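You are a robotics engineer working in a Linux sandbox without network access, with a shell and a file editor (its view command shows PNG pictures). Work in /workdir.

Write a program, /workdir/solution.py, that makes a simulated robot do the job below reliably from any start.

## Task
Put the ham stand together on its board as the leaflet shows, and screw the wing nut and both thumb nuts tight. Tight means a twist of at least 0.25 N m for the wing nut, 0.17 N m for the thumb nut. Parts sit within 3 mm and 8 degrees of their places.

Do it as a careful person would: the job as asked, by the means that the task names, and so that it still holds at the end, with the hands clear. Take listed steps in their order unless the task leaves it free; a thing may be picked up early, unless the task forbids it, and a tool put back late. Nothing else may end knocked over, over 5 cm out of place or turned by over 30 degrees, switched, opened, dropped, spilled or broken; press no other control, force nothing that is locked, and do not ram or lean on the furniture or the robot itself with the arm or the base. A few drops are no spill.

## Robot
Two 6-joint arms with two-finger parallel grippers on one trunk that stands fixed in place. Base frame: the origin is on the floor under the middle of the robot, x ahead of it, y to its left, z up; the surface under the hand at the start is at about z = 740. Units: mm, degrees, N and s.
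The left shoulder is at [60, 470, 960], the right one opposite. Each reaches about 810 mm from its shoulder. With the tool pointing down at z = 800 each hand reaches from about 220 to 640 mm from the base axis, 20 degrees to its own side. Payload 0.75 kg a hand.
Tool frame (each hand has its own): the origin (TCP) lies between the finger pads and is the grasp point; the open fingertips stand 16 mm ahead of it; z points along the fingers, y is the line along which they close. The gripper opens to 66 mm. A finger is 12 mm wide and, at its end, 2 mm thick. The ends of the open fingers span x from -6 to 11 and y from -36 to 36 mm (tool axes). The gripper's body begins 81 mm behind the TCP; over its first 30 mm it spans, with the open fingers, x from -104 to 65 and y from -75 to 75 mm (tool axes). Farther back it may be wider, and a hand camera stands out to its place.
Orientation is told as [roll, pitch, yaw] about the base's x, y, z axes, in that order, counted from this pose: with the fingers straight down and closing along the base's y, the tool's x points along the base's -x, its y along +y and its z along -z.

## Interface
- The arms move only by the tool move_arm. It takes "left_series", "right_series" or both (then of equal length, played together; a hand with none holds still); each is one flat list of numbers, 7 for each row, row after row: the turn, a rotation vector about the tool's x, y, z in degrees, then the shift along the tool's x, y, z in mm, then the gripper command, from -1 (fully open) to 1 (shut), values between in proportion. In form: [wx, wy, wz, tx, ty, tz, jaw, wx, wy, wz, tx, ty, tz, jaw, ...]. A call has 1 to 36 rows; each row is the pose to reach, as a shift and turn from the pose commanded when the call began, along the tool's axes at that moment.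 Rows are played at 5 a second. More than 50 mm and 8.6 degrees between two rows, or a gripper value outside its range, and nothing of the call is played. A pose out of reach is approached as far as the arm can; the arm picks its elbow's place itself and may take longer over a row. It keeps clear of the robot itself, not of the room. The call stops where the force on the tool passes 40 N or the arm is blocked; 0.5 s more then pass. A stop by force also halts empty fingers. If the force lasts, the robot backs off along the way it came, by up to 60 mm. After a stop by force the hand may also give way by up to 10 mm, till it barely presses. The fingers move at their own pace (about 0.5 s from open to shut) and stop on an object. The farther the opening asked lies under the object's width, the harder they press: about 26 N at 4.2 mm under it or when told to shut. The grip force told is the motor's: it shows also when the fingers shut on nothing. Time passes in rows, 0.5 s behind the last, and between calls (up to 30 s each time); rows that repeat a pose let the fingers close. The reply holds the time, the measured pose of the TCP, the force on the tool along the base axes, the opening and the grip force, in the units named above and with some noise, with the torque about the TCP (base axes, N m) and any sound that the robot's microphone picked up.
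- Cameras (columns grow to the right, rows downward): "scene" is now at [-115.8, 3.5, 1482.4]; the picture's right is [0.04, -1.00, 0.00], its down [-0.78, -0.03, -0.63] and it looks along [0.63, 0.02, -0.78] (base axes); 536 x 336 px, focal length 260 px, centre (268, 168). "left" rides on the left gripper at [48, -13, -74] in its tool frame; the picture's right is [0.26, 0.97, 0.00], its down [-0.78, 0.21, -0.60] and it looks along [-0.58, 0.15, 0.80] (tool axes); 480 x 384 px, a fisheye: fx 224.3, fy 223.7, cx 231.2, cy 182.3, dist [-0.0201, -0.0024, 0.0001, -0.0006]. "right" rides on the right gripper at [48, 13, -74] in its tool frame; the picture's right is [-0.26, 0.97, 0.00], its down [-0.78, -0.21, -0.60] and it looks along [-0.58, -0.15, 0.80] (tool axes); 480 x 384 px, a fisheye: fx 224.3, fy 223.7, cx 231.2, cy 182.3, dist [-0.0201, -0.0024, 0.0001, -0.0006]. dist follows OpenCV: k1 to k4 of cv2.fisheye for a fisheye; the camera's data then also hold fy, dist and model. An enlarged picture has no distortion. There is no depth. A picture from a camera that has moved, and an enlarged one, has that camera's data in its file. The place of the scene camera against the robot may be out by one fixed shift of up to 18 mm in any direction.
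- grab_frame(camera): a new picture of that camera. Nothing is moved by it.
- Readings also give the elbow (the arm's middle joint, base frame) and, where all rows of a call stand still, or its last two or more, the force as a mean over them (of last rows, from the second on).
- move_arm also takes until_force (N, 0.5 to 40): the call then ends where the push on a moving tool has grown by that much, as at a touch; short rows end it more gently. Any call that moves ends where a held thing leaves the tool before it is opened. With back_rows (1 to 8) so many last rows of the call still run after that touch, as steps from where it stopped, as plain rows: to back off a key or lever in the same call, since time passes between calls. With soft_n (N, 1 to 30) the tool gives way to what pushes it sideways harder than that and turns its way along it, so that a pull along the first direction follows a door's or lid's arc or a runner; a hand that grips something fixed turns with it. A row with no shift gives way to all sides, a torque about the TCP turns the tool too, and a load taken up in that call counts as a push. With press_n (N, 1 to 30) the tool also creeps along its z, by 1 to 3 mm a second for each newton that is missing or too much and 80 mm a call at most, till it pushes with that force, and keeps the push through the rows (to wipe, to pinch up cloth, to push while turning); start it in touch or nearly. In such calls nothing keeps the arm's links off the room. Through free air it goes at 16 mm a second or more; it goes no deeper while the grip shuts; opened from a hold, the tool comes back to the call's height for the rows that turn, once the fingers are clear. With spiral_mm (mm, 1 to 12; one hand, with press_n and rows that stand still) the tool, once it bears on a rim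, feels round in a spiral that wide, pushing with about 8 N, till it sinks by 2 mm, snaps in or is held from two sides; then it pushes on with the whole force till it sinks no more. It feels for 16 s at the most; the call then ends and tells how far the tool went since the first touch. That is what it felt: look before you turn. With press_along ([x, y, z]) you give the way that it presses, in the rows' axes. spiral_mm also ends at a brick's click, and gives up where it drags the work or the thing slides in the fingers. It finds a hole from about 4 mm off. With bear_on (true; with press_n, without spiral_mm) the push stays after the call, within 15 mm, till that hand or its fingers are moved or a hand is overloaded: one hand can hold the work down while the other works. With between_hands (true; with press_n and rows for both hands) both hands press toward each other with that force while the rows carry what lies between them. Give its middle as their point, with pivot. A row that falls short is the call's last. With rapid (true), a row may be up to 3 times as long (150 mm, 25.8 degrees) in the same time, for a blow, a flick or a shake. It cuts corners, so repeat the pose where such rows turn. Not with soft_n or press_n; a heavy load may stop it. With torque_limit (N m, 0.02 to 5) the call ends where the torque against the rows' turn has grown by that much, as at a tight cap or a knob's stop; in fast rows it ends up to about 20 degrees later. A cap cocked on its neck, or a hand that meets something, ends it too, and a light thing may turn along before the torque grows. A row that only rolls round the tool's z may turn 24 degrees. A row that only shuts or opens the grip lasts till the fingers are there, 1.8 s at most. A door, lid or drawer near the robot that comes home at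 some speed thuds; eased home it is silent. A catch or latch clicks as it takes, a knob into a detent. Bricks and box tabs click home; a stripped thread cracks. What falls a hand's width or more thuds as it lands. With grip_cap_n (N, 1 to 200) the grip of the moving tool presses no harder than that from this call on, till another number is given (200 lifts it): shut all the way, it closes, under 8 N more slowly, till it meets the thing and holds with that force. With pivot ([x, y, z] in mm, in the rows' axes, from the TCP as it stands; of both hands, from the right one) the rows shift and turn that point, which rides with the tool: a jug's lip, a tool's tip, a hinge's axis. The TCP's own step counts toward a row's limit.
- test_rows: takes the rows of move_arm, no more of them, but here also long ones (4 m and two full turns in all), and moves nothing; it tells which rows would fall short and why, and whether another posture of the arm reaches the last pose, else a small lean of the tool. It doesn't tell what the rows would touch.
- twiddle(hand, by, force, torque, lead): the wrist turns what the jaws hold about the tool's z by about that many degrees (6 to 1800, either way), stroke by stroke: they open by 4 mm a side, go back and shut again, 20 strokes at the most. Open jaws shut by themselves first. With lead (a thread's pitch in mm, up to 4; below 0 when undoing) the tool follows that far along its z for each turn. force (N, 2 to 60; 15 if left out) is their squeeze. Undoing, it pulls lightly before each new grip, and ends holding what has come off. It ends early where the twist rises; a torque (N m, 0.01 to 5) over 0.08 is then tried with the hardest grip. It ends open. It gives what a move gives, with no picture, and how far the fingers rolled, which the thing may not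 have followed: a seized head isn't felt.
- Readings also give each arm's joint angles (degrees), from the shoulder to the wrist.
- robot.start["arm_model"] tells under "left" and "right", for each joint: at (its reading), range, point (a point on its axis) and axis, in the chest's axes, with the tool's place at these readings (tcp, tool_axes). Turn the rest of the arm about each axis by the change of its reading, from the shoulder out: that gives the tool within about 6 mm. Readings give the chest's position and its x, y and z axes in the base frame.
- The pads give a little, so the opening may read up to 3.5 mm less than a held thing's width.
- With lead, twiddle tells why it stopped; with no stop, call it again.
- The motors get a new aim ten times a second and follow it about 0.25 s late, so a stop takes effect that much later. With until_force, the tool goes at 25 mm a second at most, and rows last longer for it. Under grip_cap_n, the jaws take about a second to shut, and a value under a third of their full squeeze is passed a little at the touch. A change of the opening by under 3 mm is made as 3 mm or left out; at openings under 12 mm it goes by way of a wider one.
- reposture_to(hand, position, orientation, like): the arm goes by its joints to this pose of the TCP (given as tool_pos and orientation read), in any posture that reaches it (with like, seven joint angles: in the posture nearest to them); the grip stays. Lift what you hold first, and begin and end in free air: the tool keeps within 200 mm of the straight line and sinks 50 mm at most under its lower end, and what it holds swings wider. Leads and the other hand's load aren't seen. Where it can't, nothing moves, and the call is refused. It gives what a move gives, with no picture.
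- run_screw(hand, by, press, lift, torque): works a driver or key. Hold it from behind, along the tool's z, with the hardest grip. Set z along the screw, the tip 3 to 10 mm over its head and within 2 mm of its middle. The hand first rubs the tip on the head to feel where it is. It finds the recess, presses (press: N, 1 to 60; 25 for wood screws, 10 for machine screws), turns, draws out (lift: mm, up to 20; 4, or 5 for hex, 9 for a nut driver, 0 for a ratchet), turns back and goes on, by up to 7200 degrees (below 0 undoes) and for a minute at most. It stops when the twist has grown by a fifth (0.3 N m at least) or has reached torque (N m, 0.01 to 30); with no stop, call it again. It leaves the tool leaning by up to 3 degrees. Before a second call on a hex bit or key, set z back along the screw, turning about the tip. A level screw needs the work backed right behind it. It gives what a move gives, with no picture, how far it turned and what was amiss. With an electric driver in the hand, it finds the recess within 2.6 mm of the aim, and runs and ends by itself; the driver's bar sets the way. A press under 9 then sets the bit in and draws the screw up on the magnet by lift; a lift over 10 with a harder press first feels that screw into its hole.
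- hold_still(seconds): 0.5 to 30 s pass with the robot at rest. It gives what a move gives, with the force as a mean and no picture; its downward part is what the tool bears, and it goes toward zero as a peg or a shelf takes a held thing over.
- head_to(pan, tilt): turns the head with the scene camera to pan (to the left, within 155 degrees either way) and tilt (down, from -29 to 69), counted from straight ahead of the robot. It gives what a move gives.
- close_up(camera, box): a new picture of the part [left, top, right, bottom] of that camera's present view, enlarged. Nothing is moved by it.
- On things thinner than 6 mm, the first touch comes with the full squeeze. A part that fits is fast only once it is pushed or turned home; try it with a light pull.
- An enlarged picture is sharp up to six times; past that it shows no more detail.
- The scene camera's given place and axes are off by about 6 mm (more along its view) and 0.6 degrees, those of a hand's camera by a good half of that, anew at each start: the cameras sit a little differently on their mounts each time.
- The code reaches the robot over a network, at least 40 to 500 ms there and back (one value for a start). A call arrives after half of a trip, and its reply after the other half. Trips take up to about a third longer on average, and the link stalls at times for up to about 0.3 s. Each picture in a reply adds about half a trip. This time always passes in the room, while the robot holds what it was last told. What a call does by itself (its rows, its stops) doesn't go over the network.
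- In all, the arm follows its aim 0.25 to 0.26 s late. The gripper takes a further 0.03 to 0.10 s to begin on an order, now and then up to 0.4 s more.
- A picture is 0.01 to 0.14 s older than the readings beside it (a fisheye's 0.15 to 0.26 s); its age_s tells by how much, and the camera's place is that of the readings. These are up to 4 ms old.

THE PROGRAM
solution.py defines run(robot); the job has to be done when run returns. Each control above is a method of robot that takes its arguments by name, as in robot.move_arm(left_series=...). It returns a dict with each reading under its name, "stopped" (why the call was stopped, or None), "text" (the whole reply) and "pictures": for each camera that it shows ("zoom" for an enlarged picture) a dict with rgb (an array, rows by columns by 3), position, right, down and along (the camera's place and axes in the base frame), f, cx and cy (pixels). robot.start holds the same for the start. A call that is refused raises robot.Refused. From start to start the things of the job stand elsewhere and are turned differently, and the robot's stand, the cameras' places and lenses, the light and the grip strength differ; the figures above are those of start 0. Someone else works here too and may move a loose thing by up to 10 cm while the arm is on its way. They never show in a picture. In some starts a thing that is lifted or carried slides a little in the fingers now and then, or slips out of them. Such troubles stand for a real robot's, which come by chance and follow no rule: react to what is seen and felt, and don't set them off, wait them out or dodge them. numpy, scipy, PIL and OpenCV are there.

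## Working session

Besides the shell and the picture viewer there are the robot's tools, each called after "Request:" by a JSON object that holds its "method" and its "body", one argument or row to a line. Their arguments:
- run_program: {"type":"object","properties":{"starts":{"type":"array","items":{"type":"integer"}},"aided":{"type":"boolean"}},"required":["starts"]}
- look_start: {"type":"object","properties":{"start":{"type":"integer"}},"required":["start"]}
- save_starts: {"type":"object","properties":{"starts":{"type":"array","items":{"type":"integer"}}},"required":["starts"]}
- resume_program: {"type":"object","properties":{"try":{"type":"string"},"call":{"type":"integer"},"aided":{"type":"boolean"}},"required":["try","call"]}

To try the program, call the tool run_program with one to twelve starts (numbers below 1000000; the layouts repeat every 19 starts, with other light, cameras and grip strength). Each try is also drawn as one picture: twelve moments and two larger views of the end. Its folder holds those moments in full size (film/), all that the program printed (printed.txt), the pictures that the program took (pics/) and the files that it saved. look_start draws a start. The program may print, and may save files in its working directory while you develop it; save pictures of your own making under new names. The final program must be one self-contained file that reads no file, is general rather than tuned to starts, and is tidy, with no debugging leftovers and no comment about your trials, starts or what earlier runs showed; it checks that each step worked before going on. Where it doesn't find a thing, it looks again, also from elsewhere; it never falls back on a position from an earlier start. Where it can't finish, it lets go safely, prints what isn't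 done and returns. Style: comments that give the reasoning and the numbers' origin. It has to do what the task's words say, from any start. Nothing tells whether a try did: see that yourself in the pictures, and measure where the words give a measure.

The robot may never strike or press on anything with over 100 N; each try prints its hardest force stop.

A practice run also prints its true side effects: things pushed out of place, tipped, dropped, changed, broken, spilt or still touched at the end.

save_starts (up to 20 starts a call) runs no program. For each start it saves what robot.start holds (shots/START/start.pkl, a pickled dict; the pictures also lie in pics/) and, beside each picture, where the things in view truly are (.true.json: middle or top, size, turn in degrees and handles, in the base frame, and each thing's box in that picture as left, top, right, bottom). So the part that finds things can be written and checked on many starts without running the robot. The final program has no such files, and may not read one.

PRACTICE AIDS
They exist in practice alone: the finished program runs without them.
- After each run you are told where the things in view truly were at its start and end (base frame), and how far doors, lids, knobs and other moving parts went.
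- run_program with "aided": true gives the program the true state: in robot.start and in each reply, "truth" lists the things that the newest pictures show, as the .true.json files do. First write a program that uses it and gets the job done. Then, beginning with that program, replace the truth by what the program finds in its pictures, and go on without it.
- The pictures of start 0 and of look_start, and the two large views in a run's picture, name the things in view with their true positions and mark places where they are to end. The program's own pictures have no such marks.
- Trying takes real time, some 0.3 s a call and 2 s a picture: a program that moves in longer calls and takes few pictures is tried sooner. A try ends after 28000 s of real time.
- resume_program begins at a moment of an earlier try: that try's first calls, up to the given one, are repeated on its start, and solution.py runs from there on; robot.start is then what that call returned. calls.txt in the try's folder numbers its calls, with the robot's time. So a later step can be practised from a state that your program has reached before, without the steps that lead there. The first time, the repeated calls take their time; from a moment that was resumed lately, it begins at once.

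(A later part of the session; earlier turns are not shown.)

```bash
cd /workdir/dev; sed -n 285,322p i_job.py; cat c_vision.py
```

```text
        """Bring the held part to rest 3 mm over its pins, true to about half of what their taper catches."""
        thing = hand.held
        entry, tolerance = self.layout.seats[thing].entry, 0.7 if thing.kind in THREADS else 1.0
        for attempt in range(7):
            self.watch(hand)
            goal = shifted(self.tool_for(thing, entry + 3), aside)
            note("line up", thing.name, self.layout.offset(thing)[:3, 3] - UP * entry, "miss", round(hand.miss(goal), 2), "doubt", thing.doubt(self.layout.seats[thing].base, thing.T[:3, 3]), level=2)  # DEV
            if hand.miss(goal) < tolerance + 0.1 * attempt:
                return
            hand.arrive(goal, HOVER - 3, tolerance=0.8 * tolerance)

    def bring(self, hand):
        """Carry the held part over its seat."""
        thing = hand.held
        seat = self.layout.seats[thing]
        if thing.kind in THREADS:       # wound back, for a whole first stroke
            seat.T = seat.T @ flat(yaw=joint_angles(hand.shoulder, self.tool_for(thing, seat.entry))[5] + WRIST_SWING * DEG)
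        if thing.kind in (ARM, BAR):    # these hide their seats from the hand's camera: look from beside first
            self.travel(hand, self.tool_for(thing, seat.entry + HOVER + 10) @ pose((0, -60 * hand.sign, 0)))
            self.watch(hand)
        self.travel(hand, self.tool_for(thing, seat.entry + HOVER))

    def enter(self, hand):
        """Get the held part onto its pins. If it lands on their tips, try a little to each side."""
        thing, layout = hand.held, self.layout
        entry = layout.seats[thing].entry
        for aside in [(0, 0, 0)] * 2 + ring_of(1.4, 0)[::2]:
            self.line_up(hand, aside)
            hand.sink(layout.height(thing) - entry + 8, 3.0)
            note("entered", thing.name, layout.offset(thing)[:3, 3], "of", entry, hand.upthrust, level=2)  # DEV
            self.watch(hand)
            if layout.height(thing) < entry - 2.5:
                return
            hand.lift(HOVER)
        raise Trouble(f"the {thing.name} doesn't go on")

    def lower(self, hand):
        """Slide the held part down to its seat, or a nut to its thread. A pin's tip catches in the


# ---------------------------------------------------------------------------
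# Belief: one Gaussian over small corrections to all poses (a Kalman filter).
# Cameras, arms and parts are all off by more than the holes allow; what counts
# is their relative pose, which the shared covariance keeps exact.
# ---------------------------------------------------------------------------
class Belief:
    def __init__(self):
        self.cov = np.zeros((0, 0))
        self.members = []

    def enrol(self, member, sigma):
        first = len(self.cov)
        self.cov = np.pad(self.cov, (0, len(sigma)))
        member.belief, member.at = self, np.arange(first, len(self.cov))
        self.cov[member.at, member.at] = np.square(sigma)
        self.members.append(member)

    def save(self):
        return [m.value for m in self.members], self.cov.copy()

    def restore(self, saved, change=None):
        self.cov = saved[1].copy()
        for member, value in zip(self.members, saved[0]):
            member.value = value
            if change is not None:
                member.nudge(change[member.at])

    def fade(self, at, keep, sigma):
        """These states keep only a share of what was known and gain fresh doubt."""
        scale = np.ones(len(self.cov))
        scale[at] = keep
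        self.cov *= np.outer(scale, scale)
        self.cov[at, at] += np.square(sigma)

    def measure(self, rows, misses, sigma):
        """A linear measurement: rows @ correction should equal misses."""
        gain = self.cov @ rows.T @ np.linalg.inv(rows @ self.cov @ rows.T + np.diag(np.square(sigma)))
        self.restore(self.save(), gain @ misses)
        self.cov = self.cov - gain @ rows @ self.cov


class Frame:
    """A pose in the belief, given in its parent's axes (no parent: the base)."""
    veil = -0.25    # if it has a shape, that hides just what it covers

    def __init__(self, belief, value, sigma, parent=None):
        self.value, self.parent = value, parent
        belief.enrol(self, sigma)

    def nudge(self, d):
        self.value = self.value @ pose(d[:3], rot(d[3:]))

    @property
    def T(self):
        return self.parent.T @ self.value if self.parent else self.value

    def jacobian(self):
        """The frame's small motion in the base frame for each state."""
        J = self.parent.jacobian() if self.parent else np.zeros((6, len(self.belief.cov)))
        J[:, self.at] += adjoint(self.T)
        return J

    def loosen(self, sigma, about=None):
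        """Add doubt along the frame's own axes, or those of a pose in its parent."""
        A = np.eye(6) if about is None else adjoint(inv(self.value) @ about)
        self.belief.cov[np.ix_(self.at, self.at)] += A * np.square(sigma) @ A.T

    def doubt(self, other, point):
        """The largest standard deviation of a point of this frame against another frame."""
        J = motion_of(point) @ (self.jacobian() - other.jacobian())
        return np.sqrt(max(0.0, np.linalg.eigvalsh(J @ self.belief.cov @ J.T)[-1]))

    def put(self, T, sigma, parent=None):
        """Forget the old pose: the frame is about at T in this parent."""
        self.value, self.parent = T, parent
        self.belief.fade(self.at, 0.0, sigma)

    def turn(self, yaw):
        """Turn the frame's own axes about z."""
        self.value = self.value @ flat(yaw=yaw)
        A = np.eye(len(self.belief.cov))
        A[np.ix_(self.at, self.at)] = adjoint(flat(yaw=-yaw))
        self.belief.cov = A @ self.belief.cov @ A.T

    def ride(self, parent):
        """Stay where it is, but go with another parent from now on."""
        T, J = self.T, self.jacobian()
        self.value, self.parent = (inv(parent.T) @ T if parent else T), parent
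        A = np.eye(len(self.belief.cov))
        A[self.at] = adjoint(inv(T)) @ (J - parent.jacobian() if parent else J)
        self.belief.cov = A @ self.belief.cov @ A.T


# ---------------------------------------------------------------------------
# Pictures, and fitting the shapes' edges to them
# ---------------------------------------------------------------------------
BINS = 8            # edge directions told apart in the coarse search
HALF_EDGE = 0.035   # brightness step per pixel, relative, that counts as half an edge
STRAIN_COST = 0.003 # a fit three standard deviations off the belief has to match 3 % more edges


def camera_pose(picture):
    R = np.c_[picture["right"], picture["down"], picture["along"]]
    return pose(picture["position"], Rotation.from_matrix(R).as_matrix())


class View:
    """A picture with its lens and the Frame of the camera that took it."""

    def __init__(self, picture, camera):
        self.camera = camera
        self.f = np.array([picture["f"], picture.get("fy", picture["f"])])
        self.centre = np.array([picture["cx"], picture["cy"]]) - 0.5
        self.fisheye = picture["dist"] if picture.get("model") == "fisheye" else None
        self.rgb = cv2.GaussianBlur(picture["rgb"].astype(np.float32), (0, 0), 0.8)
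        self.size = np.array(self.rgb.shape[1::-1])
        self.responses = {}

    def pixels(self, points):
        """Points in the camera's axes to columns and rows."""
        xy, z = points[..., :2], points[..., 2:]
        if self.fisheye is None:
            return self.centre + self.f * xy / np.maximum(z, 1.0)
        r = norm(xy)[..., None] + 1e-9
        angle = np.minimum(np.arctan2(r, z), 1.5)
        bent = angle * (1 + sum(k * angle ** (2 * i + 2) for i, k in enumerate(self.fisheye)))
        return self.centre + self.f * bent * xy / r

    def project(self, points):
        return self.pixels(carry(inv(self.camera.T), points))

    def contains(self, uv, margin=4):
        inside = ((uv > margin) & (uv < self.size - 1 - margin)).all(-1)
        if self.fisheye is not None:    # the lens's circle ends at about one radian
            inside &= norm((uv - self.centre) / self.f) < 0.98
        return inside

    def colour(self, uv):
        grid = uv.reshape(len(uv), -1, 2).astype(np.float32)
        found = cv2.remap(self.rgb, grid, None, cv2.INTER_LINEAR, borderMode=cv2.BORDER_REPLICATE)
        return found.reshape(*uv.shape[:-1], 3)

    def response(self, reach):
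        """For each direction, how well an edge shows within reach pixels, 0 to 1."""
        if 0 not in self.responses:
            gx, gy = (cv2.Sobel(self.rgb, cv2.CV_32F, *d, scale=1 / 8) for d in ((1, 0), (0, 1)))
            xx, yy, xy = (cv2.blur((a * b).sum(2), (3, 3)) for a, b in ((gx, gx), (gy, gy), (gx, gy)))
            step = np.sqrt(np.hypot(xx - yy, 2 * xy)) / (self.rgb.mean(2) + 25)
            angle = 0.5 * np.arctan2(2 * xy, xx - yy)
            self.responses[0] = np.array([
                step ** 2 / (step ** 2 + (1.5 * HALF_EDGE) ** 2) * np.cos(angle - np.float32(b * np.pi / BINS)) ** 8
                for b in range(BINS)])
        if reach not in self.responses:
            disc = cv2.getStructuringElement(cv2.MORPH_ELLIPSE, (2 * reach + 1,) * 2)
            self.responses[reach] = np.array([
                cv2.blur(cv2.dilate(r, disc), (reach | 1,) * 2) for r in self.responses[0]])
        return self.responses[reach]

    def score(self, uv, normals, reach):
        """The edge response under points (..., n, 2), for each point."""
        bins = np.round(np.arctan2(normals[:, 1], normals[:, 0]) * BINS / np.pi).astype(int) % BINS
        u, v = np.moveaxis(np.clip(np.round(uv), 0, self.size - 1).astype(int), -1, 0)
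        return self.response(reach)[bins, v, u]

    def crossings(self, uv, normals, reach):
        """Edges met along each normal: their offsets and their strengths, 0 to 1."""
        t = np.arange(-reach - 2, reach + 3)
        along = normals[:, None, ::-1] * (1, -1)
        line = uv[:, None] + t[:, None] * normals[:, None]
        profile = sum(self.colour(line + s * along) for s in (-1.5, 0, 1.5)) / 3
        slope = norm(profile[:, 2:] - profile[:, :-2]) / 2
        a, b, c = slope[:, :-2], slope[:, 1:-1], slope[:, 2:]
        peak = (b > a) & (b >= c)
        offset = t[2:-2] + np.where(peak, 0.5 * (a - c) / np.minimum(a - 2 * b + c, -1e-6), 0)
        step = b / (profile[:, 2:-2].mean(2) + 25)
        return offset, peak * step ** 3 / (step ** 3 + HALF_EDGE ** 3)


class Sighting:
    """The edge points of one thing that one view should show."""

    def __init__(self, view, thing, blockers):
        self.view, self.thing = view, thing
        eye = view.camera.T[:3, 3]
        own_eye = carry(inv(thing.T), eye)
        per_mm = view.f[0] / norm(own_eye - np.vstack(thing.shape.corners).mean(0))
        points, tangents, slack = thing.shape.edges(own_eye, max(0.7, 6 / per_mm))
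        shown = np.flatnonzero(view.contains(view.project(carry(thing.T, points))))
        for other in blockers:
            to_other = inv(other.T)
            grown = -0.25 if other is thing else other.veil
            shown = shown[~other.shape.hides(carry(to_other, eye), carry(to_other @ thing.T, points[shown]), grown)]
        self.points, self.tangents = points[shown], tangents[shown]
        self.noise = np.hypot(0.4, slack[shown] * per_mm)
        self.matched = np.zeros(len(shown))

    def linearise(self):
        """Pixels, edge normals, and how the pixels go with the states."""
        T, camera = self.thing.T, self.view.camera.T
        world = carry(T, self.points)
        seen = carry(inv(camera), world)
        self.uv = self.view.pixels(seen)
        by_shift = np.stack([(self.view.pixels(seen + 0.01 * axis) - self.uv) / 0.01 for axis in camera[:3, :3]], 2)
        along = np.einsum("nij,nj->ni", by_shift, self.tangents @ T[:3, :3].T)
        self.normals = along[:, ::-1] * (1, -1) / (norm(along)[:, None] + 1e-9)
        self.by_twist = np.concatenate([by_shift, np.cross(world[:, None], by_shift)], 2)
        self.twist = self.thing.jacobian() - self.view.camera.jacobian()


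def search_edges(belief, sightings, share, beam=40):
    """Coarse to fine, try corrections along the belief's most doubtful directions, out to this share
    of its doubt. Returns the few best that differ, and by how many pixels the belief may be off."""
    scale = np.sqrt(abs(np.diag(belief.cov))) + 1e-6
    values, vectors = np.linalg.eigh(belief.cov / np.outer(scale, scale))
    root = share * scale[:, None] * vectors * np.sqrt(np.maximum(values, 0))
    some = [slice(None, None, max(1, len(s.uv) // 120)) for s in sightings]
    flows = [s.by_twist[k] @ (s.twist @ root) for s, k in zip(sightings, some)]
    stack = np.concatenate(flows).reshape(-1, len(root))
    _, size, modes = np.linalg.svd(stack, full_matrices=False)
    size = size[:6] / np.sqrt(len(stack) / 2)       # pixels per standard deviation
    count = max(1, int((size > 1.0).sum()))
    size, modes = size[:count], modes[:count]
    flows = [(f @ modes.T).astype(np.float32) for f in flows]

    def axes(reach, limit):
        steps = [np.arange(-n, n + 1) for n in np.minimum(np.round(3.3 * size / (1.5 * reach)), limit)]
        return [s * 1.5 * reach / px for s, px in zip(steps, size)]

    reach = 2
    while np.prod([len(a) for a in axes(reach, 99)]) > 8000:
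        reach *= 2
    tried = np.array(list(itertools.product(*axes(reach, 99))), np.float32)
    while True:
        total = sum(s.view.score(s.uv[k] + np.tensordot(tried, f, (1, 2)), s.normals[k], reach).sum(1)
                    for s, k, f in zip(sightings, some, flows))
        merit = total / (len(stack) / 2) - STRAIN_COST * (tried ** 2).sum(1)
        tried = tried[np.argsort(-merit)[:beam]]
        if reach == 1:
            break
        reach //= 2
        around = np.array(list(itertools.product(*axes(reach, 1))), np.float32)
        tried = np.unique((tried[:, None] + around).reshape(-1, count).round(4), axis=0)
    chosen = []
    for trial in tried:
        if len(chosen) < 3 and all(norm((trial - other) * size) > 3 for other in chosen):
            chosen.append(trial)
    return [root @ modes.T @ trial for trial in chosen], size[0]


def draw_to_edges(belief, prior, change, sight):
    """From a first guess at the prior's correction, draw the edge points to the picture's
    edges, ever more choosily. Returns a merit, the correction, the doubt left and the sightings."""
    eye = np.eye(len(change))
    for k, blur in enumerate((4, 3, 2.2, 1.6, 1.2, 0.9, 0.6, 0.5, 0.5)):
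        belief.restore(prior, change)
        if k in (0, 4):
            sightings = sight()
        information, pull = 0 * eye, 0 * change
        for s in sightings:
            s.linearise()
            width = np.hypot(s.noise, blur)[:, None]
            offset, strength = s.view.crossings(s.uv, s.normals, int(min(14, 3 * width.max())))
            match = strength * np.exp(-0.5 * (offset / width) ** 2)
            total = match.sum(1) + 1e-9
            miss = (match * offset).sum(1) / total
            # Neighbouring points share their errors, so many count no more than 40.
            weight = total / (total + 0.3) / width[:, 0] ** 2 * min(1.0, 40 / len(miss))
            rows = np.einsum("ni,nij->nj", s.normals, s.by_twist)
            information += s.twist.T @ (rows.T * weight) @ rows @ s.twist
            pull += s.twist.T @ (rows.T @ (weight * miss))
            s.matched = np.minimum(1.0, 1.5 * match.max(1))
        posterior = np.linalg.solve(eye + prior[1] @ information, prior[1])
        pull += information @ change
        change = posterior @ pull
    strain = change @ (pull - information @ change)     # in the prior's standard deviations, squared
    return support_of(sightings) - STRAIN_COST * strain, change, (posterior + posterior.T) / 2, sightings


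def support_of(sightings):
    """The share of their edge points at which the picture shows an edge."""
    matched = np.concatenate([s.matched for s in sightings] + [[]])
    return matched.mean() if len(matched) >= 15 else 0.0


def fit_edges(belief, view, things, blockers):
    """Update the belief from a view, and return the sightings. Edges that run side by side can
    hold a fit one edge off, so while the doubt is large the search is repeated about the best."""
    def sight():
        found = [s for s in (Sighting(view, t, blockers) for t in things) if len(s.points) >= 8]
        for s in found:
            s.linearise()
        return found

    prior = belief.save()
    best = -np.inf, np.zeros(len(prior[1])), prior[1], []
    for share in (1.0, 0.4, 0.15):
        about = best[1]
        belief.restore(prior, about)
        sightings = sight()
        guesses, pixels = search_edges(belief, sightings, share) if sightings else ([], 0)
        for guess in guesses:
            fit = draw_to_edges(belief, prior, about + guess, sight)
            best = fit if fit[0] > best[0] + 0.01 else best
        if pixels < 6 or best[0] > 0.85:
            break
    belief.restore(prior, best[1])
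    belief.cov = best[2]
    return best[3]
```

```bash
cd /workdir/dev; cat t13.py t26.py off.py dry.sh lg.sh tr.sh; sed -n 1,143p z_dev.py
```

```text
# dry run of Job.advance over the layouts
from off import *
import time
np.set_printoptions(precision=0,suppress=True,linewidth=200)
class R: pass
def desc(t): return f"{t.hand.side[0]}{t.grip.lean}w{t.grip.width}{'n' if t.grip.opening==t.grip.width+8 and t.grip.width<58 else ''}c{t.cost:.0f}"
def make(n):
    Ts,C,P=pickle.load(open(f'/tmp/found{n}.pkl','rb'));robot=R();robot.start=pickle.load(open(f'/workdir/shots/{n}/start.pkl','rb'))
    prog.Eyes.__init__=lambda *a:None
    job=Job(robot);cam=Frame(job.belief,C,spread(1,1,.1,.1));v=View(P,cam);tb=job.table
    for t,T in zip(tb.things,Ts): t.value=T;t.found=True
    tb.board.value[2,3]=TABLE_Z
    tb.map_ground(v,tb.tints(v))
    for h in job.hands: h.take_reading(pose((250,560*h.sign,1100),DOWN)); h.trusted=True
    return job,v
def dry(n,shake=0):
    job,v=make(n);tb,L=job.table,job.layout;out=[];t0=time.time();rng=np.random.default_rng(shake)
    def follow(h,way): h.take_reading(chain(h.shoulder,way[-1])[-1])
    Hand.follow=follow
    def lift(h,d): h.take_reading(shifted(h.T,UP*d)); out.append('^') if d==45 else 0
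    Hand.lift=lift
    def fetch(thing,tr):
        h,g=tr.hand,tr.grip;out.append(f"{thing.name[:3]}:{desc(tr)}"+('' if tr.to_seat else f'{tr.target[:3,3]}'))
        job.park(job.other(h));h.opening=h.width=g.opening;h.transfer=tr
        job.travel(h,shifted(g.onto(thing.T),UP*(g.rise+LOOK_HEIGHT)));h.take_reading(shifted(thing.T@g.pose,UP*35))
        thing.put(inv(g.pose),np.zeros(6),h);h.held=thing;h.width=g.width;h.shut=True;job.ready.discard(thing)
        if tr.to_seat: thing.turn(-yaw_of(inv(L.seat_pose(thing,planned=True))@tr.target))
    def let(h,T,parent=None):
        th=h.held;h.held=None;h.take_reading(shifted(T@inv(th.value),UP*(h.transfer.grip.rise+15)));th.put(inv(parent.T)@T if parent else T,np.zeros(6),parent);h.opening=h.width=h.transfer.grip.opening;h.shut=False
    def set_down(h):
        job.travel(h,shifted(h.transfer.target,UP*35)@inv(h.held.value));let(h,shifted(h.transfer.target,rng.normal(0,2,3)*(1,1,0)*bool(shake)))
    def fit(h):
        th=h.held;job.bring(h);let(h,L.seat_pose(th),L.seats[th].base);job.stand.append(th)
        if th.kind in THREADS:
            T=job.turning_pose(h,th);m=min(joint_margin(joint_angles(h.shoulder,shifted(T,UP*z))) for z in(0,25))/DEG
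            if m<8: out.append(f'MARGIN{m:.0f}')
    def drag():
        d=L.plan_drag()
        if not d: raise Trouble('drag NONE')
        g=L.way.pop(0);out.append('drag:'+'+'.join(map(desc,d))+f'{g[:2,3]}{yaw_of(g)/DEG:.0f}')
        for tr in d:
            tr.hand.opening=tr.hand.width=tr.grip.opening;job.travel(tr.hand,shifted(tb.board.T@tr.grip.pose,UP*(tr.grip.rise+LOOK_HEIGHT)))
        tb.board.value=g@(flat(*rng.normal(0,3,2),0,rng.normal(0,.7*DEG)) if shake else np.eye(4))
        for tr in d: tr.hand.take_reading(shifted(tb.board.T@tr.grip.pose,UP*35))
    job.draw_near=lambda t:None; job.eyes.look_at=lambda *a:0
    job.fetch,job.set_down,job.fit,job.drag_board,job.watch=fetch,set_down,fit,drag,lambda h:0
    L.plan_board();job.oriented=True
    try:
        for _ in range(60):
            if len(job.stand)==10: break
            job.advance()
        else: out.append('LOOP')
    except Trouble as e: out.append(f'TROUBLE {e}')
    print(n,f'{time.time()-t0:.0f}s',*out,flush=True)
    return job,v
if __name__=='__main__':
    for n in sys.argv[2:]: dry(int(n),int(sys.argv[1]))
from off import *
for ck in ('s6','s7'):
    job=restore(f'/workdir/runs/032_start70/ck_{ck}.pkl',None);tb,L=job.table,job.layout
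    bar=tb.bar; print(ck,bar.T[:3,3],yaw_of(bar.T)/DEG,tb.board.T[:3,3],yaw_of(tb.board.T)/DEG)
    s=L.plan_step(bar,bar.T); print('step',s and (s.hand.side,s.grip.lean,s.grip.width,s.cost,joint_angles(s.hand.shoulder,s.target@s.grip.pose)/DEG))
    p=L.plan_to(job.hands,bar,bar.T,bar.T); print('self',p and (p.hand.side,p.grip.lean,p.cost))
    for y in (-48,-22,0,22):
        T=tb.board.T@flat(GAP_X,y,BOARD_TOP,90*DEG)
        a=L.plan_to(job.hands[1:],bar,bar.T,T); b=L.plan_to(job.hands[:1],bar,T,T); print(y,T[:3,3],a and a.cost,b and b.cost)
    for T in L.spots(bar,job.hands):
        a=L.plan_to(job.hands[1:],bar,bar.T,T); b=L.plan_to(job.hands[:1],bar,T,T); print(T[:3,3],round(yaw_of(T)/DEG),a and a.cost,b and b.cost)
    T=L.seat_pose(bar,planned=True)
    for g in GRIPS[BAR]:
        if g.opening>30:
          for U in turned_variants(BAR,T)[:1]:
            q=joint_angles(job.hands[1].shoulder,shifted(U@g.pose,UP*36)); 
            if joint_margin(q)>-3*DEG: print(g.lean,round(g.cost,1),(q/DEG).round(),round(joint_margin(q)/DEG,1))
# offline access to the built program
import os,sys,pickle
os.environ['OMP_NUM_THREADS']=os.environ['OPENBLAS_NUM_THREADS']='1'
import glob
src=''.join(open(f).read() for f in sorted(glob.glob('/workdir/dev/[a-k]_*.py')))+open('/workdir/dev/z_dev.py').read()
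open('/tmp/prog.py','w').write(src); sys.path.insert(0,'/tmp')
import prog
prog.note=lambda *a,**k:None
from prog import *
#!/bin/bash
cd /workdir/dev; s=$1; shift; a=(); b=(); for n in "$@"; do if [ ${#a[@]} -le ${#b[@]} ]; then a+=($n); else b+=($n); fi; done
python3 t13.py $s ${a[@]} > /tmp/a.txt 2>&1 & sleep 1; python3 t13.py $s ${b[@]} > /tmp/b.txt 2>&1; wait
cat /tmp/a.txt /tmp/b.txt | sort -n | sed 's/\. / /g; s/\.\]/]/g; s/ 740\]/]/g; s/  */ /g; s/\[ /[/g' | cut -c1-330
#!/bin/bash
# lg.sh run from-pattern [exclude] : compact log
awk -v p="$2" 'f||$0~p{f=1;print}' /workdir/runs/$1/log.txt | grep -E '^ *[0-9]+ +[0-9.]+ +[0-9]+ ' | grep -Ev "${3:-@@@}" | sed -E "s/^ *([0-9]+) +[0-9.]+ +[0-9]+ +/\1 /; s/\[ +/[/g; s/ +/ /g; s/ \]/]/g; s/'(name|centre|yaw|tilt|foot_top_z)': //g; s/\.0([],])/\1/g; s/ None$//" | cut -c1-${W:-150}
#!/bin/bash
# tr.sh run n before after [exclude]: log around the n-th TROUBLE
W=${W:-160} /workdir/dev/lg.sh $1 '^ ' "${5:-in hand|TRUTH|checkpoint}" | sed -E 's/STOPPED move_arm stopped in/ST/; s/; the commanded.*//; s/ moved / m/' > /tmp/lg.txt
n=$(grep -n TROUBLE /tmp/lg.txt | sed -n "$2p" | cut -d: -f1); sed -n "$((n-$3)),$((n+$4))p" /tmp/lg.txt


# ======================= development harness (not in the final program) =======================
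import pickle, time, traceback, glob, os, types
np.set_printoptions(precision=2, suppress=True, linewidth=200)
STATE = types.SimpleNamespace(calls=0, time=0.0, n=0, t0=time.time(), robot=None, reply=None, base=0, tape=None)


def note(*args, level=1):
    text = " ".join(f"{a:.2f}" if isinstance(a, (float, np.floating)) else str(a) for a in args)
    with open("log.txt", "a") as f:
        f.write(f"{STATE.calls:4d} {STATE.time:6.1f} {time.time() - STATE.t0:5.0f} {'  ' * level}{text}\n")
    if level == 0:
        print(text)


def record(eyes, view, things, sightings, support, was, before):
    STATE.n += 1
    source = next((h.side for h in eyes.hands if h.camera is view.camera), "scene")
    im = np.clip(view.rgb, 0, 255).astype(np.uint8)[..., ::-1].copy()
    im = cv2.resize(im, None, fx=1.5, fy=1.5, interpolation=cv2.INTER_CUBIC)
    for s in sightings:
        s.linearise()
        for (u, v), k in zip(s.uv, s.matched):
            cv2.circle(im, (int(((u + .5) * 1.5 - .5) * 16), int(((v + .5) * 1.5 - .5) * 16)), 16, (255, 255, 0) if k > .5 else (255, 0, 255), -1, cv2.LINE_AA, 4)
    cv2.putText(im, f"{STATE.n} {source} {things[0].name} {support:.2f}", (5, 20), 0, .7, (255, 255, 255), 2)
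    cv2.imwrite(f"v{STATE.n:03d}.jpg", im, [cv2.IMWRITE_JPEG_QUALITY, 85])
    after = eyes.belief.save()
    rel = lambda: [inv(view.camera.T) @ t.T for t in things]
    b = rel(); eyes.belief.restore(before); a = rel(); eyes.belief.restore(after)
    note(f"v{STATE.n}", source, f"{support:.2f}", " ".join(f"{s.thing.name}:{len(s.points)}:{s.matched.mean():.2f}" for s in sightings),
         "moved", np.array(gap(a[0], b[0])), level=3)


class Logged:
    def __init__(self, robot):
        self._robot, self.start, self.Refused = robot, robot.start, robot.Refused

    def __getattr__(self, name):
        def call(**kw):
            r = getattr(self._robot, name)(**kw)
            STATE.calls += 1
            if STATE.tape is not None:
                keep = dict(r)
                keep["pictures"] = {k: dict(p, rgb=cv2.imencode(".png", p["rgb"])[1]) for k, p in (r.get("pictures") or {}).items()} if name in ("close_up", "grab_frame") else {}
                pickle.dump((name, kw, keep), STATE.tape); STATE.tape.flush()
            if "time" in r:
                STATE.time, STATE.reply = r["time"], r
            if r.get("truth"):
                STATE.truth = r["truth"]
            if r.get("stopped"):
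                note("STOPPED", name, r["stopped"])
            return r
        return call


def _globals():
    g = {}
    for k, v in globals().items():
        if isinstance(v, (type, Kind)) and (not k.startswith("_") or k == "_Job") and (isinstance(v, Kind) or v.__module__ == _Job.__module__):
            g[k.lstrip("_")] = v
            if isinstance(v, Kind):
                g[k + ".shape"] = v.shape
    return g


def checkpoint(name, obj):
    ids = {id(v): k for k, v in _globals().items()}

    class P(pickle.Pickler):
        def persistent_id(self, o):
            return "robot" if isinstance(o, Logged) else ids.get(id(o))

        def reducer_override(self, o):
            if type(o).__name__ in ids.values() and not isinstance(o, type):
                d = dict(o.__dict__)
                if isinstance(o, View):
                    d["responses"], d["rgb"] = {}, None
                return object.__new__, (type(o),), d
            return NotImplemented
    with open(f"ck_{name}.pkl", "wb") as f:
        P(f).dump((STATE.calls, obj))
    note("checkpoint", name, STATE.calls)


def restore(path, robot):
    g = _globals()

    class U(pickle.Unpickler):
        def persistent_load(self, k):
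            return robot if k == "robot" else g[k]
    STATE.calls, obj = U(open(path, "rb")).load()
    return obj


def truth(job):
    """True poses of the parts in the board's axes (aided runs)."""
    r = job.robot.grab_frame(camera="scene")
    ts = r.get("truth") or []
    b = next((t for t in ts if "board" in t["name"]), None)
    if b:
        B = flat(*b["centre"][:2], TABLE_Z, b["yaw"] * DEG)
        note("TRUTH board", b["centre"], b["yaw"])
        for t in ts:
            p = carry(inv(B), t["centre"])
            if t is not b and abs(p[1]) < 75 and abs(p[0]) < 220:
                note("TRUTH", t["name"], p.round(1), round(wrap(t.get("yaw", 0) - b["yaw"], 180), 1), {k: v for k, v in t.items() if k not in ("name", "centre", "yaw", "box", "size", "top")})


_run, _Job = run, Job


def progress(job):
    n = len(job.stand), job.slack, job.oriented
    if n != getattr(STATE, "seen", None):
        STATE.seen = n
        truth(job); checkpoint(f"s{len(job.stand)}{'a' if job.slack else ''}", job)


def run(robot):
    robot = STATE.robot = Logged(robot)
    try:
        script(robot)
    except Exception:
        note(traceback.format_exc()); print(' | '.join(l.strip() for l in traceback.format_exc().splitlines() if 'File' in l or ':' in l)[-400:])
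    note("end", STATE.calls, "calls", STATE.time, "s", round(time.time() - STATE.t0), "real", level=0)


def resumed(robot, name):
    """The checkpoint of that name whose readings match the robot's."""
    best = None
    for path in glob.glob(f"/workdir/runs/{name}"):
        job = restore(path, robot)
        d = sum(norm(h.reading[:3, 3] - robot.start[h.side + "_tool_pos"]) for h in job.hands)
        if best is None or d < best[0]: best = d, path
    note("resumed", best)
    STATE.job = restore(best[1], robot)
    return STATE.job


def tape(robot):
    STATE.tape = open("tape.pkl", "wb")
    pickle.dump(dict(robot.start), STATE.tape)
```

```bash
cd /workdir/dev; python3 t26.py 2>&1 | cut -c1-200; cat b_shapes.py | sed -n 1,200p
```

```text
s6 [ 375.81 -428.87  745.62] 117.42612804808111 [304.81 -42.56 738.8 ] -89.20014990187158
step None
self ('right', 0, np.float64(7.593827504346909))
-48 [ 257.72 -105.28  768.75] 5.302581258470652 None
-22 [ 283.71 -104.92  768.71] 5.294518788753522 None
0 [ 305.71 -104.61  768.69] 5.306716652133379 None
22 [ 327.71 -104.3   768.66] 5.2945827970400305 None
-24 2.0 [ 72.  41. -57. -23.  97.  67.] 5.4
24 1.0 [  73.   40.  -54.  -23.   96. -112.] 8.2
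36 1.4 [  77.   35.  -40.  -35.   87. -105.] 21.5
-24 3.5 [ 74.  39. -52. -23.  96.  69.] 9.7
24 2.5 [  75.   38.  -50.  -23.   95. -109.] 12.0
36 2.9 [  79.   34.  -38.  -35.   87. -102.] 23.5
-24 3.5 [ 70.  44. -63. -23.  99.  64.] -0.8
24 2.5 [  71.   43.  -59.  -23.   97. -114.] 3.1
36 2.9 [  75.   36.  -43.  -34.   86. -107.] 19.0
s7 [ 375.69 -427.07  745.57] 117.3422837008203 [305.76 -41.67 738.08] -89.58607693538032
step None
self ('right', 0, np.float64(5.01352841867349))
-48 [ 258.28 -104.07  768.07] 4.012431715633981 None
-22 [ 284.27 -103.88  768.01] 4.0043692466876974 None
0 [ 306.27 -103.72  767.96] 4.016632528026213 None
22 [ 328.27 -103.56  767.92] 4.0044332532229685 None
-24 2.0 [ 72.  42. -58. -23.  98.  67.] 3.9
24 1.0 [  73.   41.  -55.  -23.   96. -112.] 6.9
36 1.4 [  77.   35.  -41.  -35.   87. -105.] 20.5
-24 3.5 [ 74.  39. -54. -23.  96.  69.] 8.4
24 2.5 [  75.   38.  -51.  -23.   95. -109.] 10.8
36 2.9 [  79.   34.  -39.  -35.   87. -103.] 22.6
-24 3.5 [ 70.  45. -65. -23. 100.  64.] -2.8
24 2.5 [  71.   43.  -60.  -23.   98. -114.] 1.5
36 2.9 [  75.   37.  -44.  -34.   87. -107.] 18.0


# The parts, in mm, as measured in enlarged pictures. Each has its origin in the
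# middle of its underside, z up. All holes are 1 to 1.3 mm wider in radius than
# their pins, except those of the nuts; the pins' tips are tapered by 1 to 1.5 mm.
BOARD_TOP, ROD_TOP = 30.0, 208.0
ROD_X, SOCKET_X, RING_X, GAP_X, PINS_X = -165.0, -80.0, -10.0, 62.0, 150.0
TRAY_FLOOR = 6.0


def board_shape():
    s = Shape()
    s.box((-219.5, 219.5), (-74.5, 74.5), (2, BOARD_TOP - 0.5), slack=1.0)
    for wall, slack in ((0, 0.1), (2.1, 0.3)):
        s.rectangle((ROD_X - 29.75 + wall, ROD_X + 29.75 - wall), (wall - 24.8, 24.8 - wall), BOARD_TOP + 11, slack)
    for r in (26.1, 31):
        s.circle(RING_X, 0, BOARD_TOP + 6.5, r)
    for x in (PINS_X - 35, PINS_X + 35):
        s.post(x, 0, (BOARD_TOP, BOARD_TOP + 13.7), 3.9)
        s.circle(x, 0, BOARD_TOP + 15.7, 2.45)
    s.post(ROD_X, 0, (BOARD_TOP, ROD_TOP - 3), 3.9)
    s.circle(ROD_X, 0, ROD_TOP, 2.9)
    return s


def cradle_shape():
    s = Shape()
    s.box((-47, 47), (-12.1, 12.1), (0, 10), slack=0.1)
    for k in (-1, 1):
        s.circle(35 * k, 0, 10, 5)
        profile = ((12.1, 9.8), (45.1, 39.5), (47, 36.8), (14, 7.1))
        s.solid([(x, k * y, z) for x in (-22, 22) for y, z in profile], slack=0.15)
    return s


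def dish_shape():
    s = Shape()
    s.post(0, 0, (0, 20), (24.3, 29.35))
    for z, r, slack in ((20, 29.35, 0.1), (20, 26.7, 0.1), (0, 24.3, 0.4)):
        s.circle(0, 0, z, r, slack)
    return s


def upright_shape():
    s = Shape()
    s.box((-25, 25), (-20, 20), (0, 140), slack=0.15)
    s.circle(0, 0, 140, 5.25)
    for x in (-16, 16):
        s.post(x, 0, (140, 150), 4)
        s.circle(x, 0, 152, 2.5)
    return s


def arm_shape():
    s = Shape()
    s.box((-90, 90), (-20, 20), (0, 20), slack=0.1)
    for x, r in ((-31, 4.6), (-15, 5.1), (1, 4.6)):
        s.circle(x, 0, 20, r)
    s.rectangle((62, 78), (-8, 8), 20, slack=0.3)
    return s


def wing_nut_shape():
    s = Shape()
    s.post(0, 0, (0, 12), 8.5)
    for z, r, slack in ((12, 8.5, 0.1), (12, 4.3, 0.1), (0, 8.5, 0.4)):
        s.circle(0, 0, z, r, slack)
    profile = ((7, 12), (14, 20), (20.5, 16), (20.5, 9), (16, 5), (7, 3))
    for k in (-1, 1):
        s.solid([(k * x, y, z) for y in (-1.6, 1.6) for x, z in profile], slack=0.4)
    return s


def yoke_shape():
    s = Shape()
    s.box((-6, 6), (-6, 6), (0, 18))
    s.box((-7.6, 7.6), (-42, 42), (18, 26), slack=0.4)
    for y in (-36, 36):
        s.post(0, y, (26, 80), 5.5)
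        s.circle(0, y, 80, 5.5)
        s.post(0, y, (80, 102), 3)
        s.circle(0, y, 104, 2.05)
    return s


def bar_shape():
    s = Shape()
    s.box((-48, 48), (-10, 10), (0, 12), slack=0.15)
    for x in (-36, 36):
        s.circle(x, 0, 12, 4.1)
    return s


def thumb_nut_shape():
    s = Shape()
    s.post(0, 0, (0, 12), 12.3, slack=0.3)
    for z, r, slack in ((12, 12.3, 0.2), (12, 3.2, 0.1), (0, 12.3, 0.4)):
        s.circle(0, 0, z, r, slack)
    return s


def tray_shape():
    s = Shape()
    s.box((-119, 119), (-99, 99), (0, TRAY_FLOOR))
    for k in (-1, 1):
        s.box((114 * k, 120 * k), (-100, 100), (0, 12))
        s.box((-120, 120), (94 * k, 100 * k), (0, 12))
    s.rectangle((-118, 118), (-98, 98), 12, slack=1.5)
    return s


class Kind:
    """What a part looks like. period: the turn after which it looks the same.
    tint: its colour at the probes against the table's, see View.tints."""

    def __init__(self, name, shape, period, probes, tint, tint_spread=(0.35, 0.07, 0.09)):
        self.name, self.shape, self.period = name, shape, period * DEG
        self.probes, self.tint, self.tint_spread = np.array(probes, float), tint, tint_spread
        corners = np.vstack(shape.corners)
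        self.radius, self.height = norm(corners[:, :2]).max(), corners[:, 2].max()

    def resting(self, tilt):
        """Its pose when tilted by this rotation vector, in degrees, with its lowest corner on the ground."""
        R = rot(np.radians(tilt))
        return pose(UP * -(np.vstack(self.shape.corners) @ R[2]).min(), R)


def ring_of(r, z):
    return [(r * np.cos(a), r * np.sin(a), z) for a in np.arange(6) * np.pi / 3]


METAL = (0.45, 0.09, 0.1)   # bare metal mirrors its surroundings, so its tint varies more
TRAY = Kind("tray", tray_shape(), 180, list(itertools.product((-105, 0, 105), (-85, 85), [6])), (0.1, -0.29, -0.2))
BOARD = Kind("board", board_shape(), 360, list(itertools.product((-205, -80, 70, 205), (-60, 60), [BOARD_TOP])),
             (-0.22, 0.15, 0.16))
CRADLE = Kind("cradle", cradle_shape(), 180, [(-20, 0, 10), (0, 0, 10), (20, 0, 10), (0, 30, 26), (0, -30, 26)],
              (-0.5, -0.08, -0.24), METAL)
DISH = Kind("dish", dish_shape(), 0, ring_of(15, 20), (-0.66, 0.41, 0.08))
UPRIGHT = Kind("upright", upright_shape(), 180, [(0, 0, z) for z in (20, 50, 80, 110)], (-1.2, 0.14, 0.05))
ARM = Kind("arm", arm_shape(), 360, list(itertools.product((-75, -20, 45), (-12, 12), [20])), (-0.34, 0.16, 0.19))
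WING_NUT = Kind("wing nut", wing_nut_shape(), 180, ring_of(6.4, 12), (-0.2, -0.18, -0.25), METAL)
YOKE = Kind("yoke", yoke_shape(), 180, list(itertools.product([0], (-36, 36), (40, 65))), (-0.19, -0.18, -0.14), METAL)
BAR = Kind("clamp bar", bar_shape(), 180, [(x, 0, 12) for x in (-24, -8, 8, 24)], (-0.85, -0.16, -0.32))
THUMB_NUT = Kind("thumb nut", thumb_nut_shape(), 0, ring_of(7.5, 12), (-0.88, 0.15, 0.92), (0.55, 0.12, 0.3))
HOLDER = flat(-75, 25, 8)   # where the yoke's foot stands on its tray
```

```bash
cd /workdir; ls runs/032_start70 | grep -v '^v' | head -30; ls runs/032_start70/film; ls runs/ | tail -30
```

```text
calls.txt
ck_s1.pkl
ck_s2.pkl
ck_s3.pkl
ck_s4.pkl
ck_s5.pkl
ck_s6.pkl
ck_s6a.pkl
ck_s7.pkl
ck_t381.pkl
ck_t512.pkl
ck_t536.pkl
ck_t558.pkl
film
film.png
log.txt
pics
printed.txt
solution.py
00_0s.png
01_56s.png
02_96s.png
03_157s.png
04_221s.png
05_309s.png
06_414s.png
07_550s.png
08_700s.png
09_868s.png
10_967s.png
11_1012s.png
029_start69
030_start43
030_start44
030_start47
030_start48
030_start51
030_start59
030_start60
030_start61
030_start62
030_start63
030_start64
030_start65
031_start43
031_start47
031_start48
031_start51
031_start59
032_start57
032_start58
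032_start66
032_start68
032_start70
032_start71
032_start72
032_start73
032_start74
032_start75
032_start78
032_start81
```

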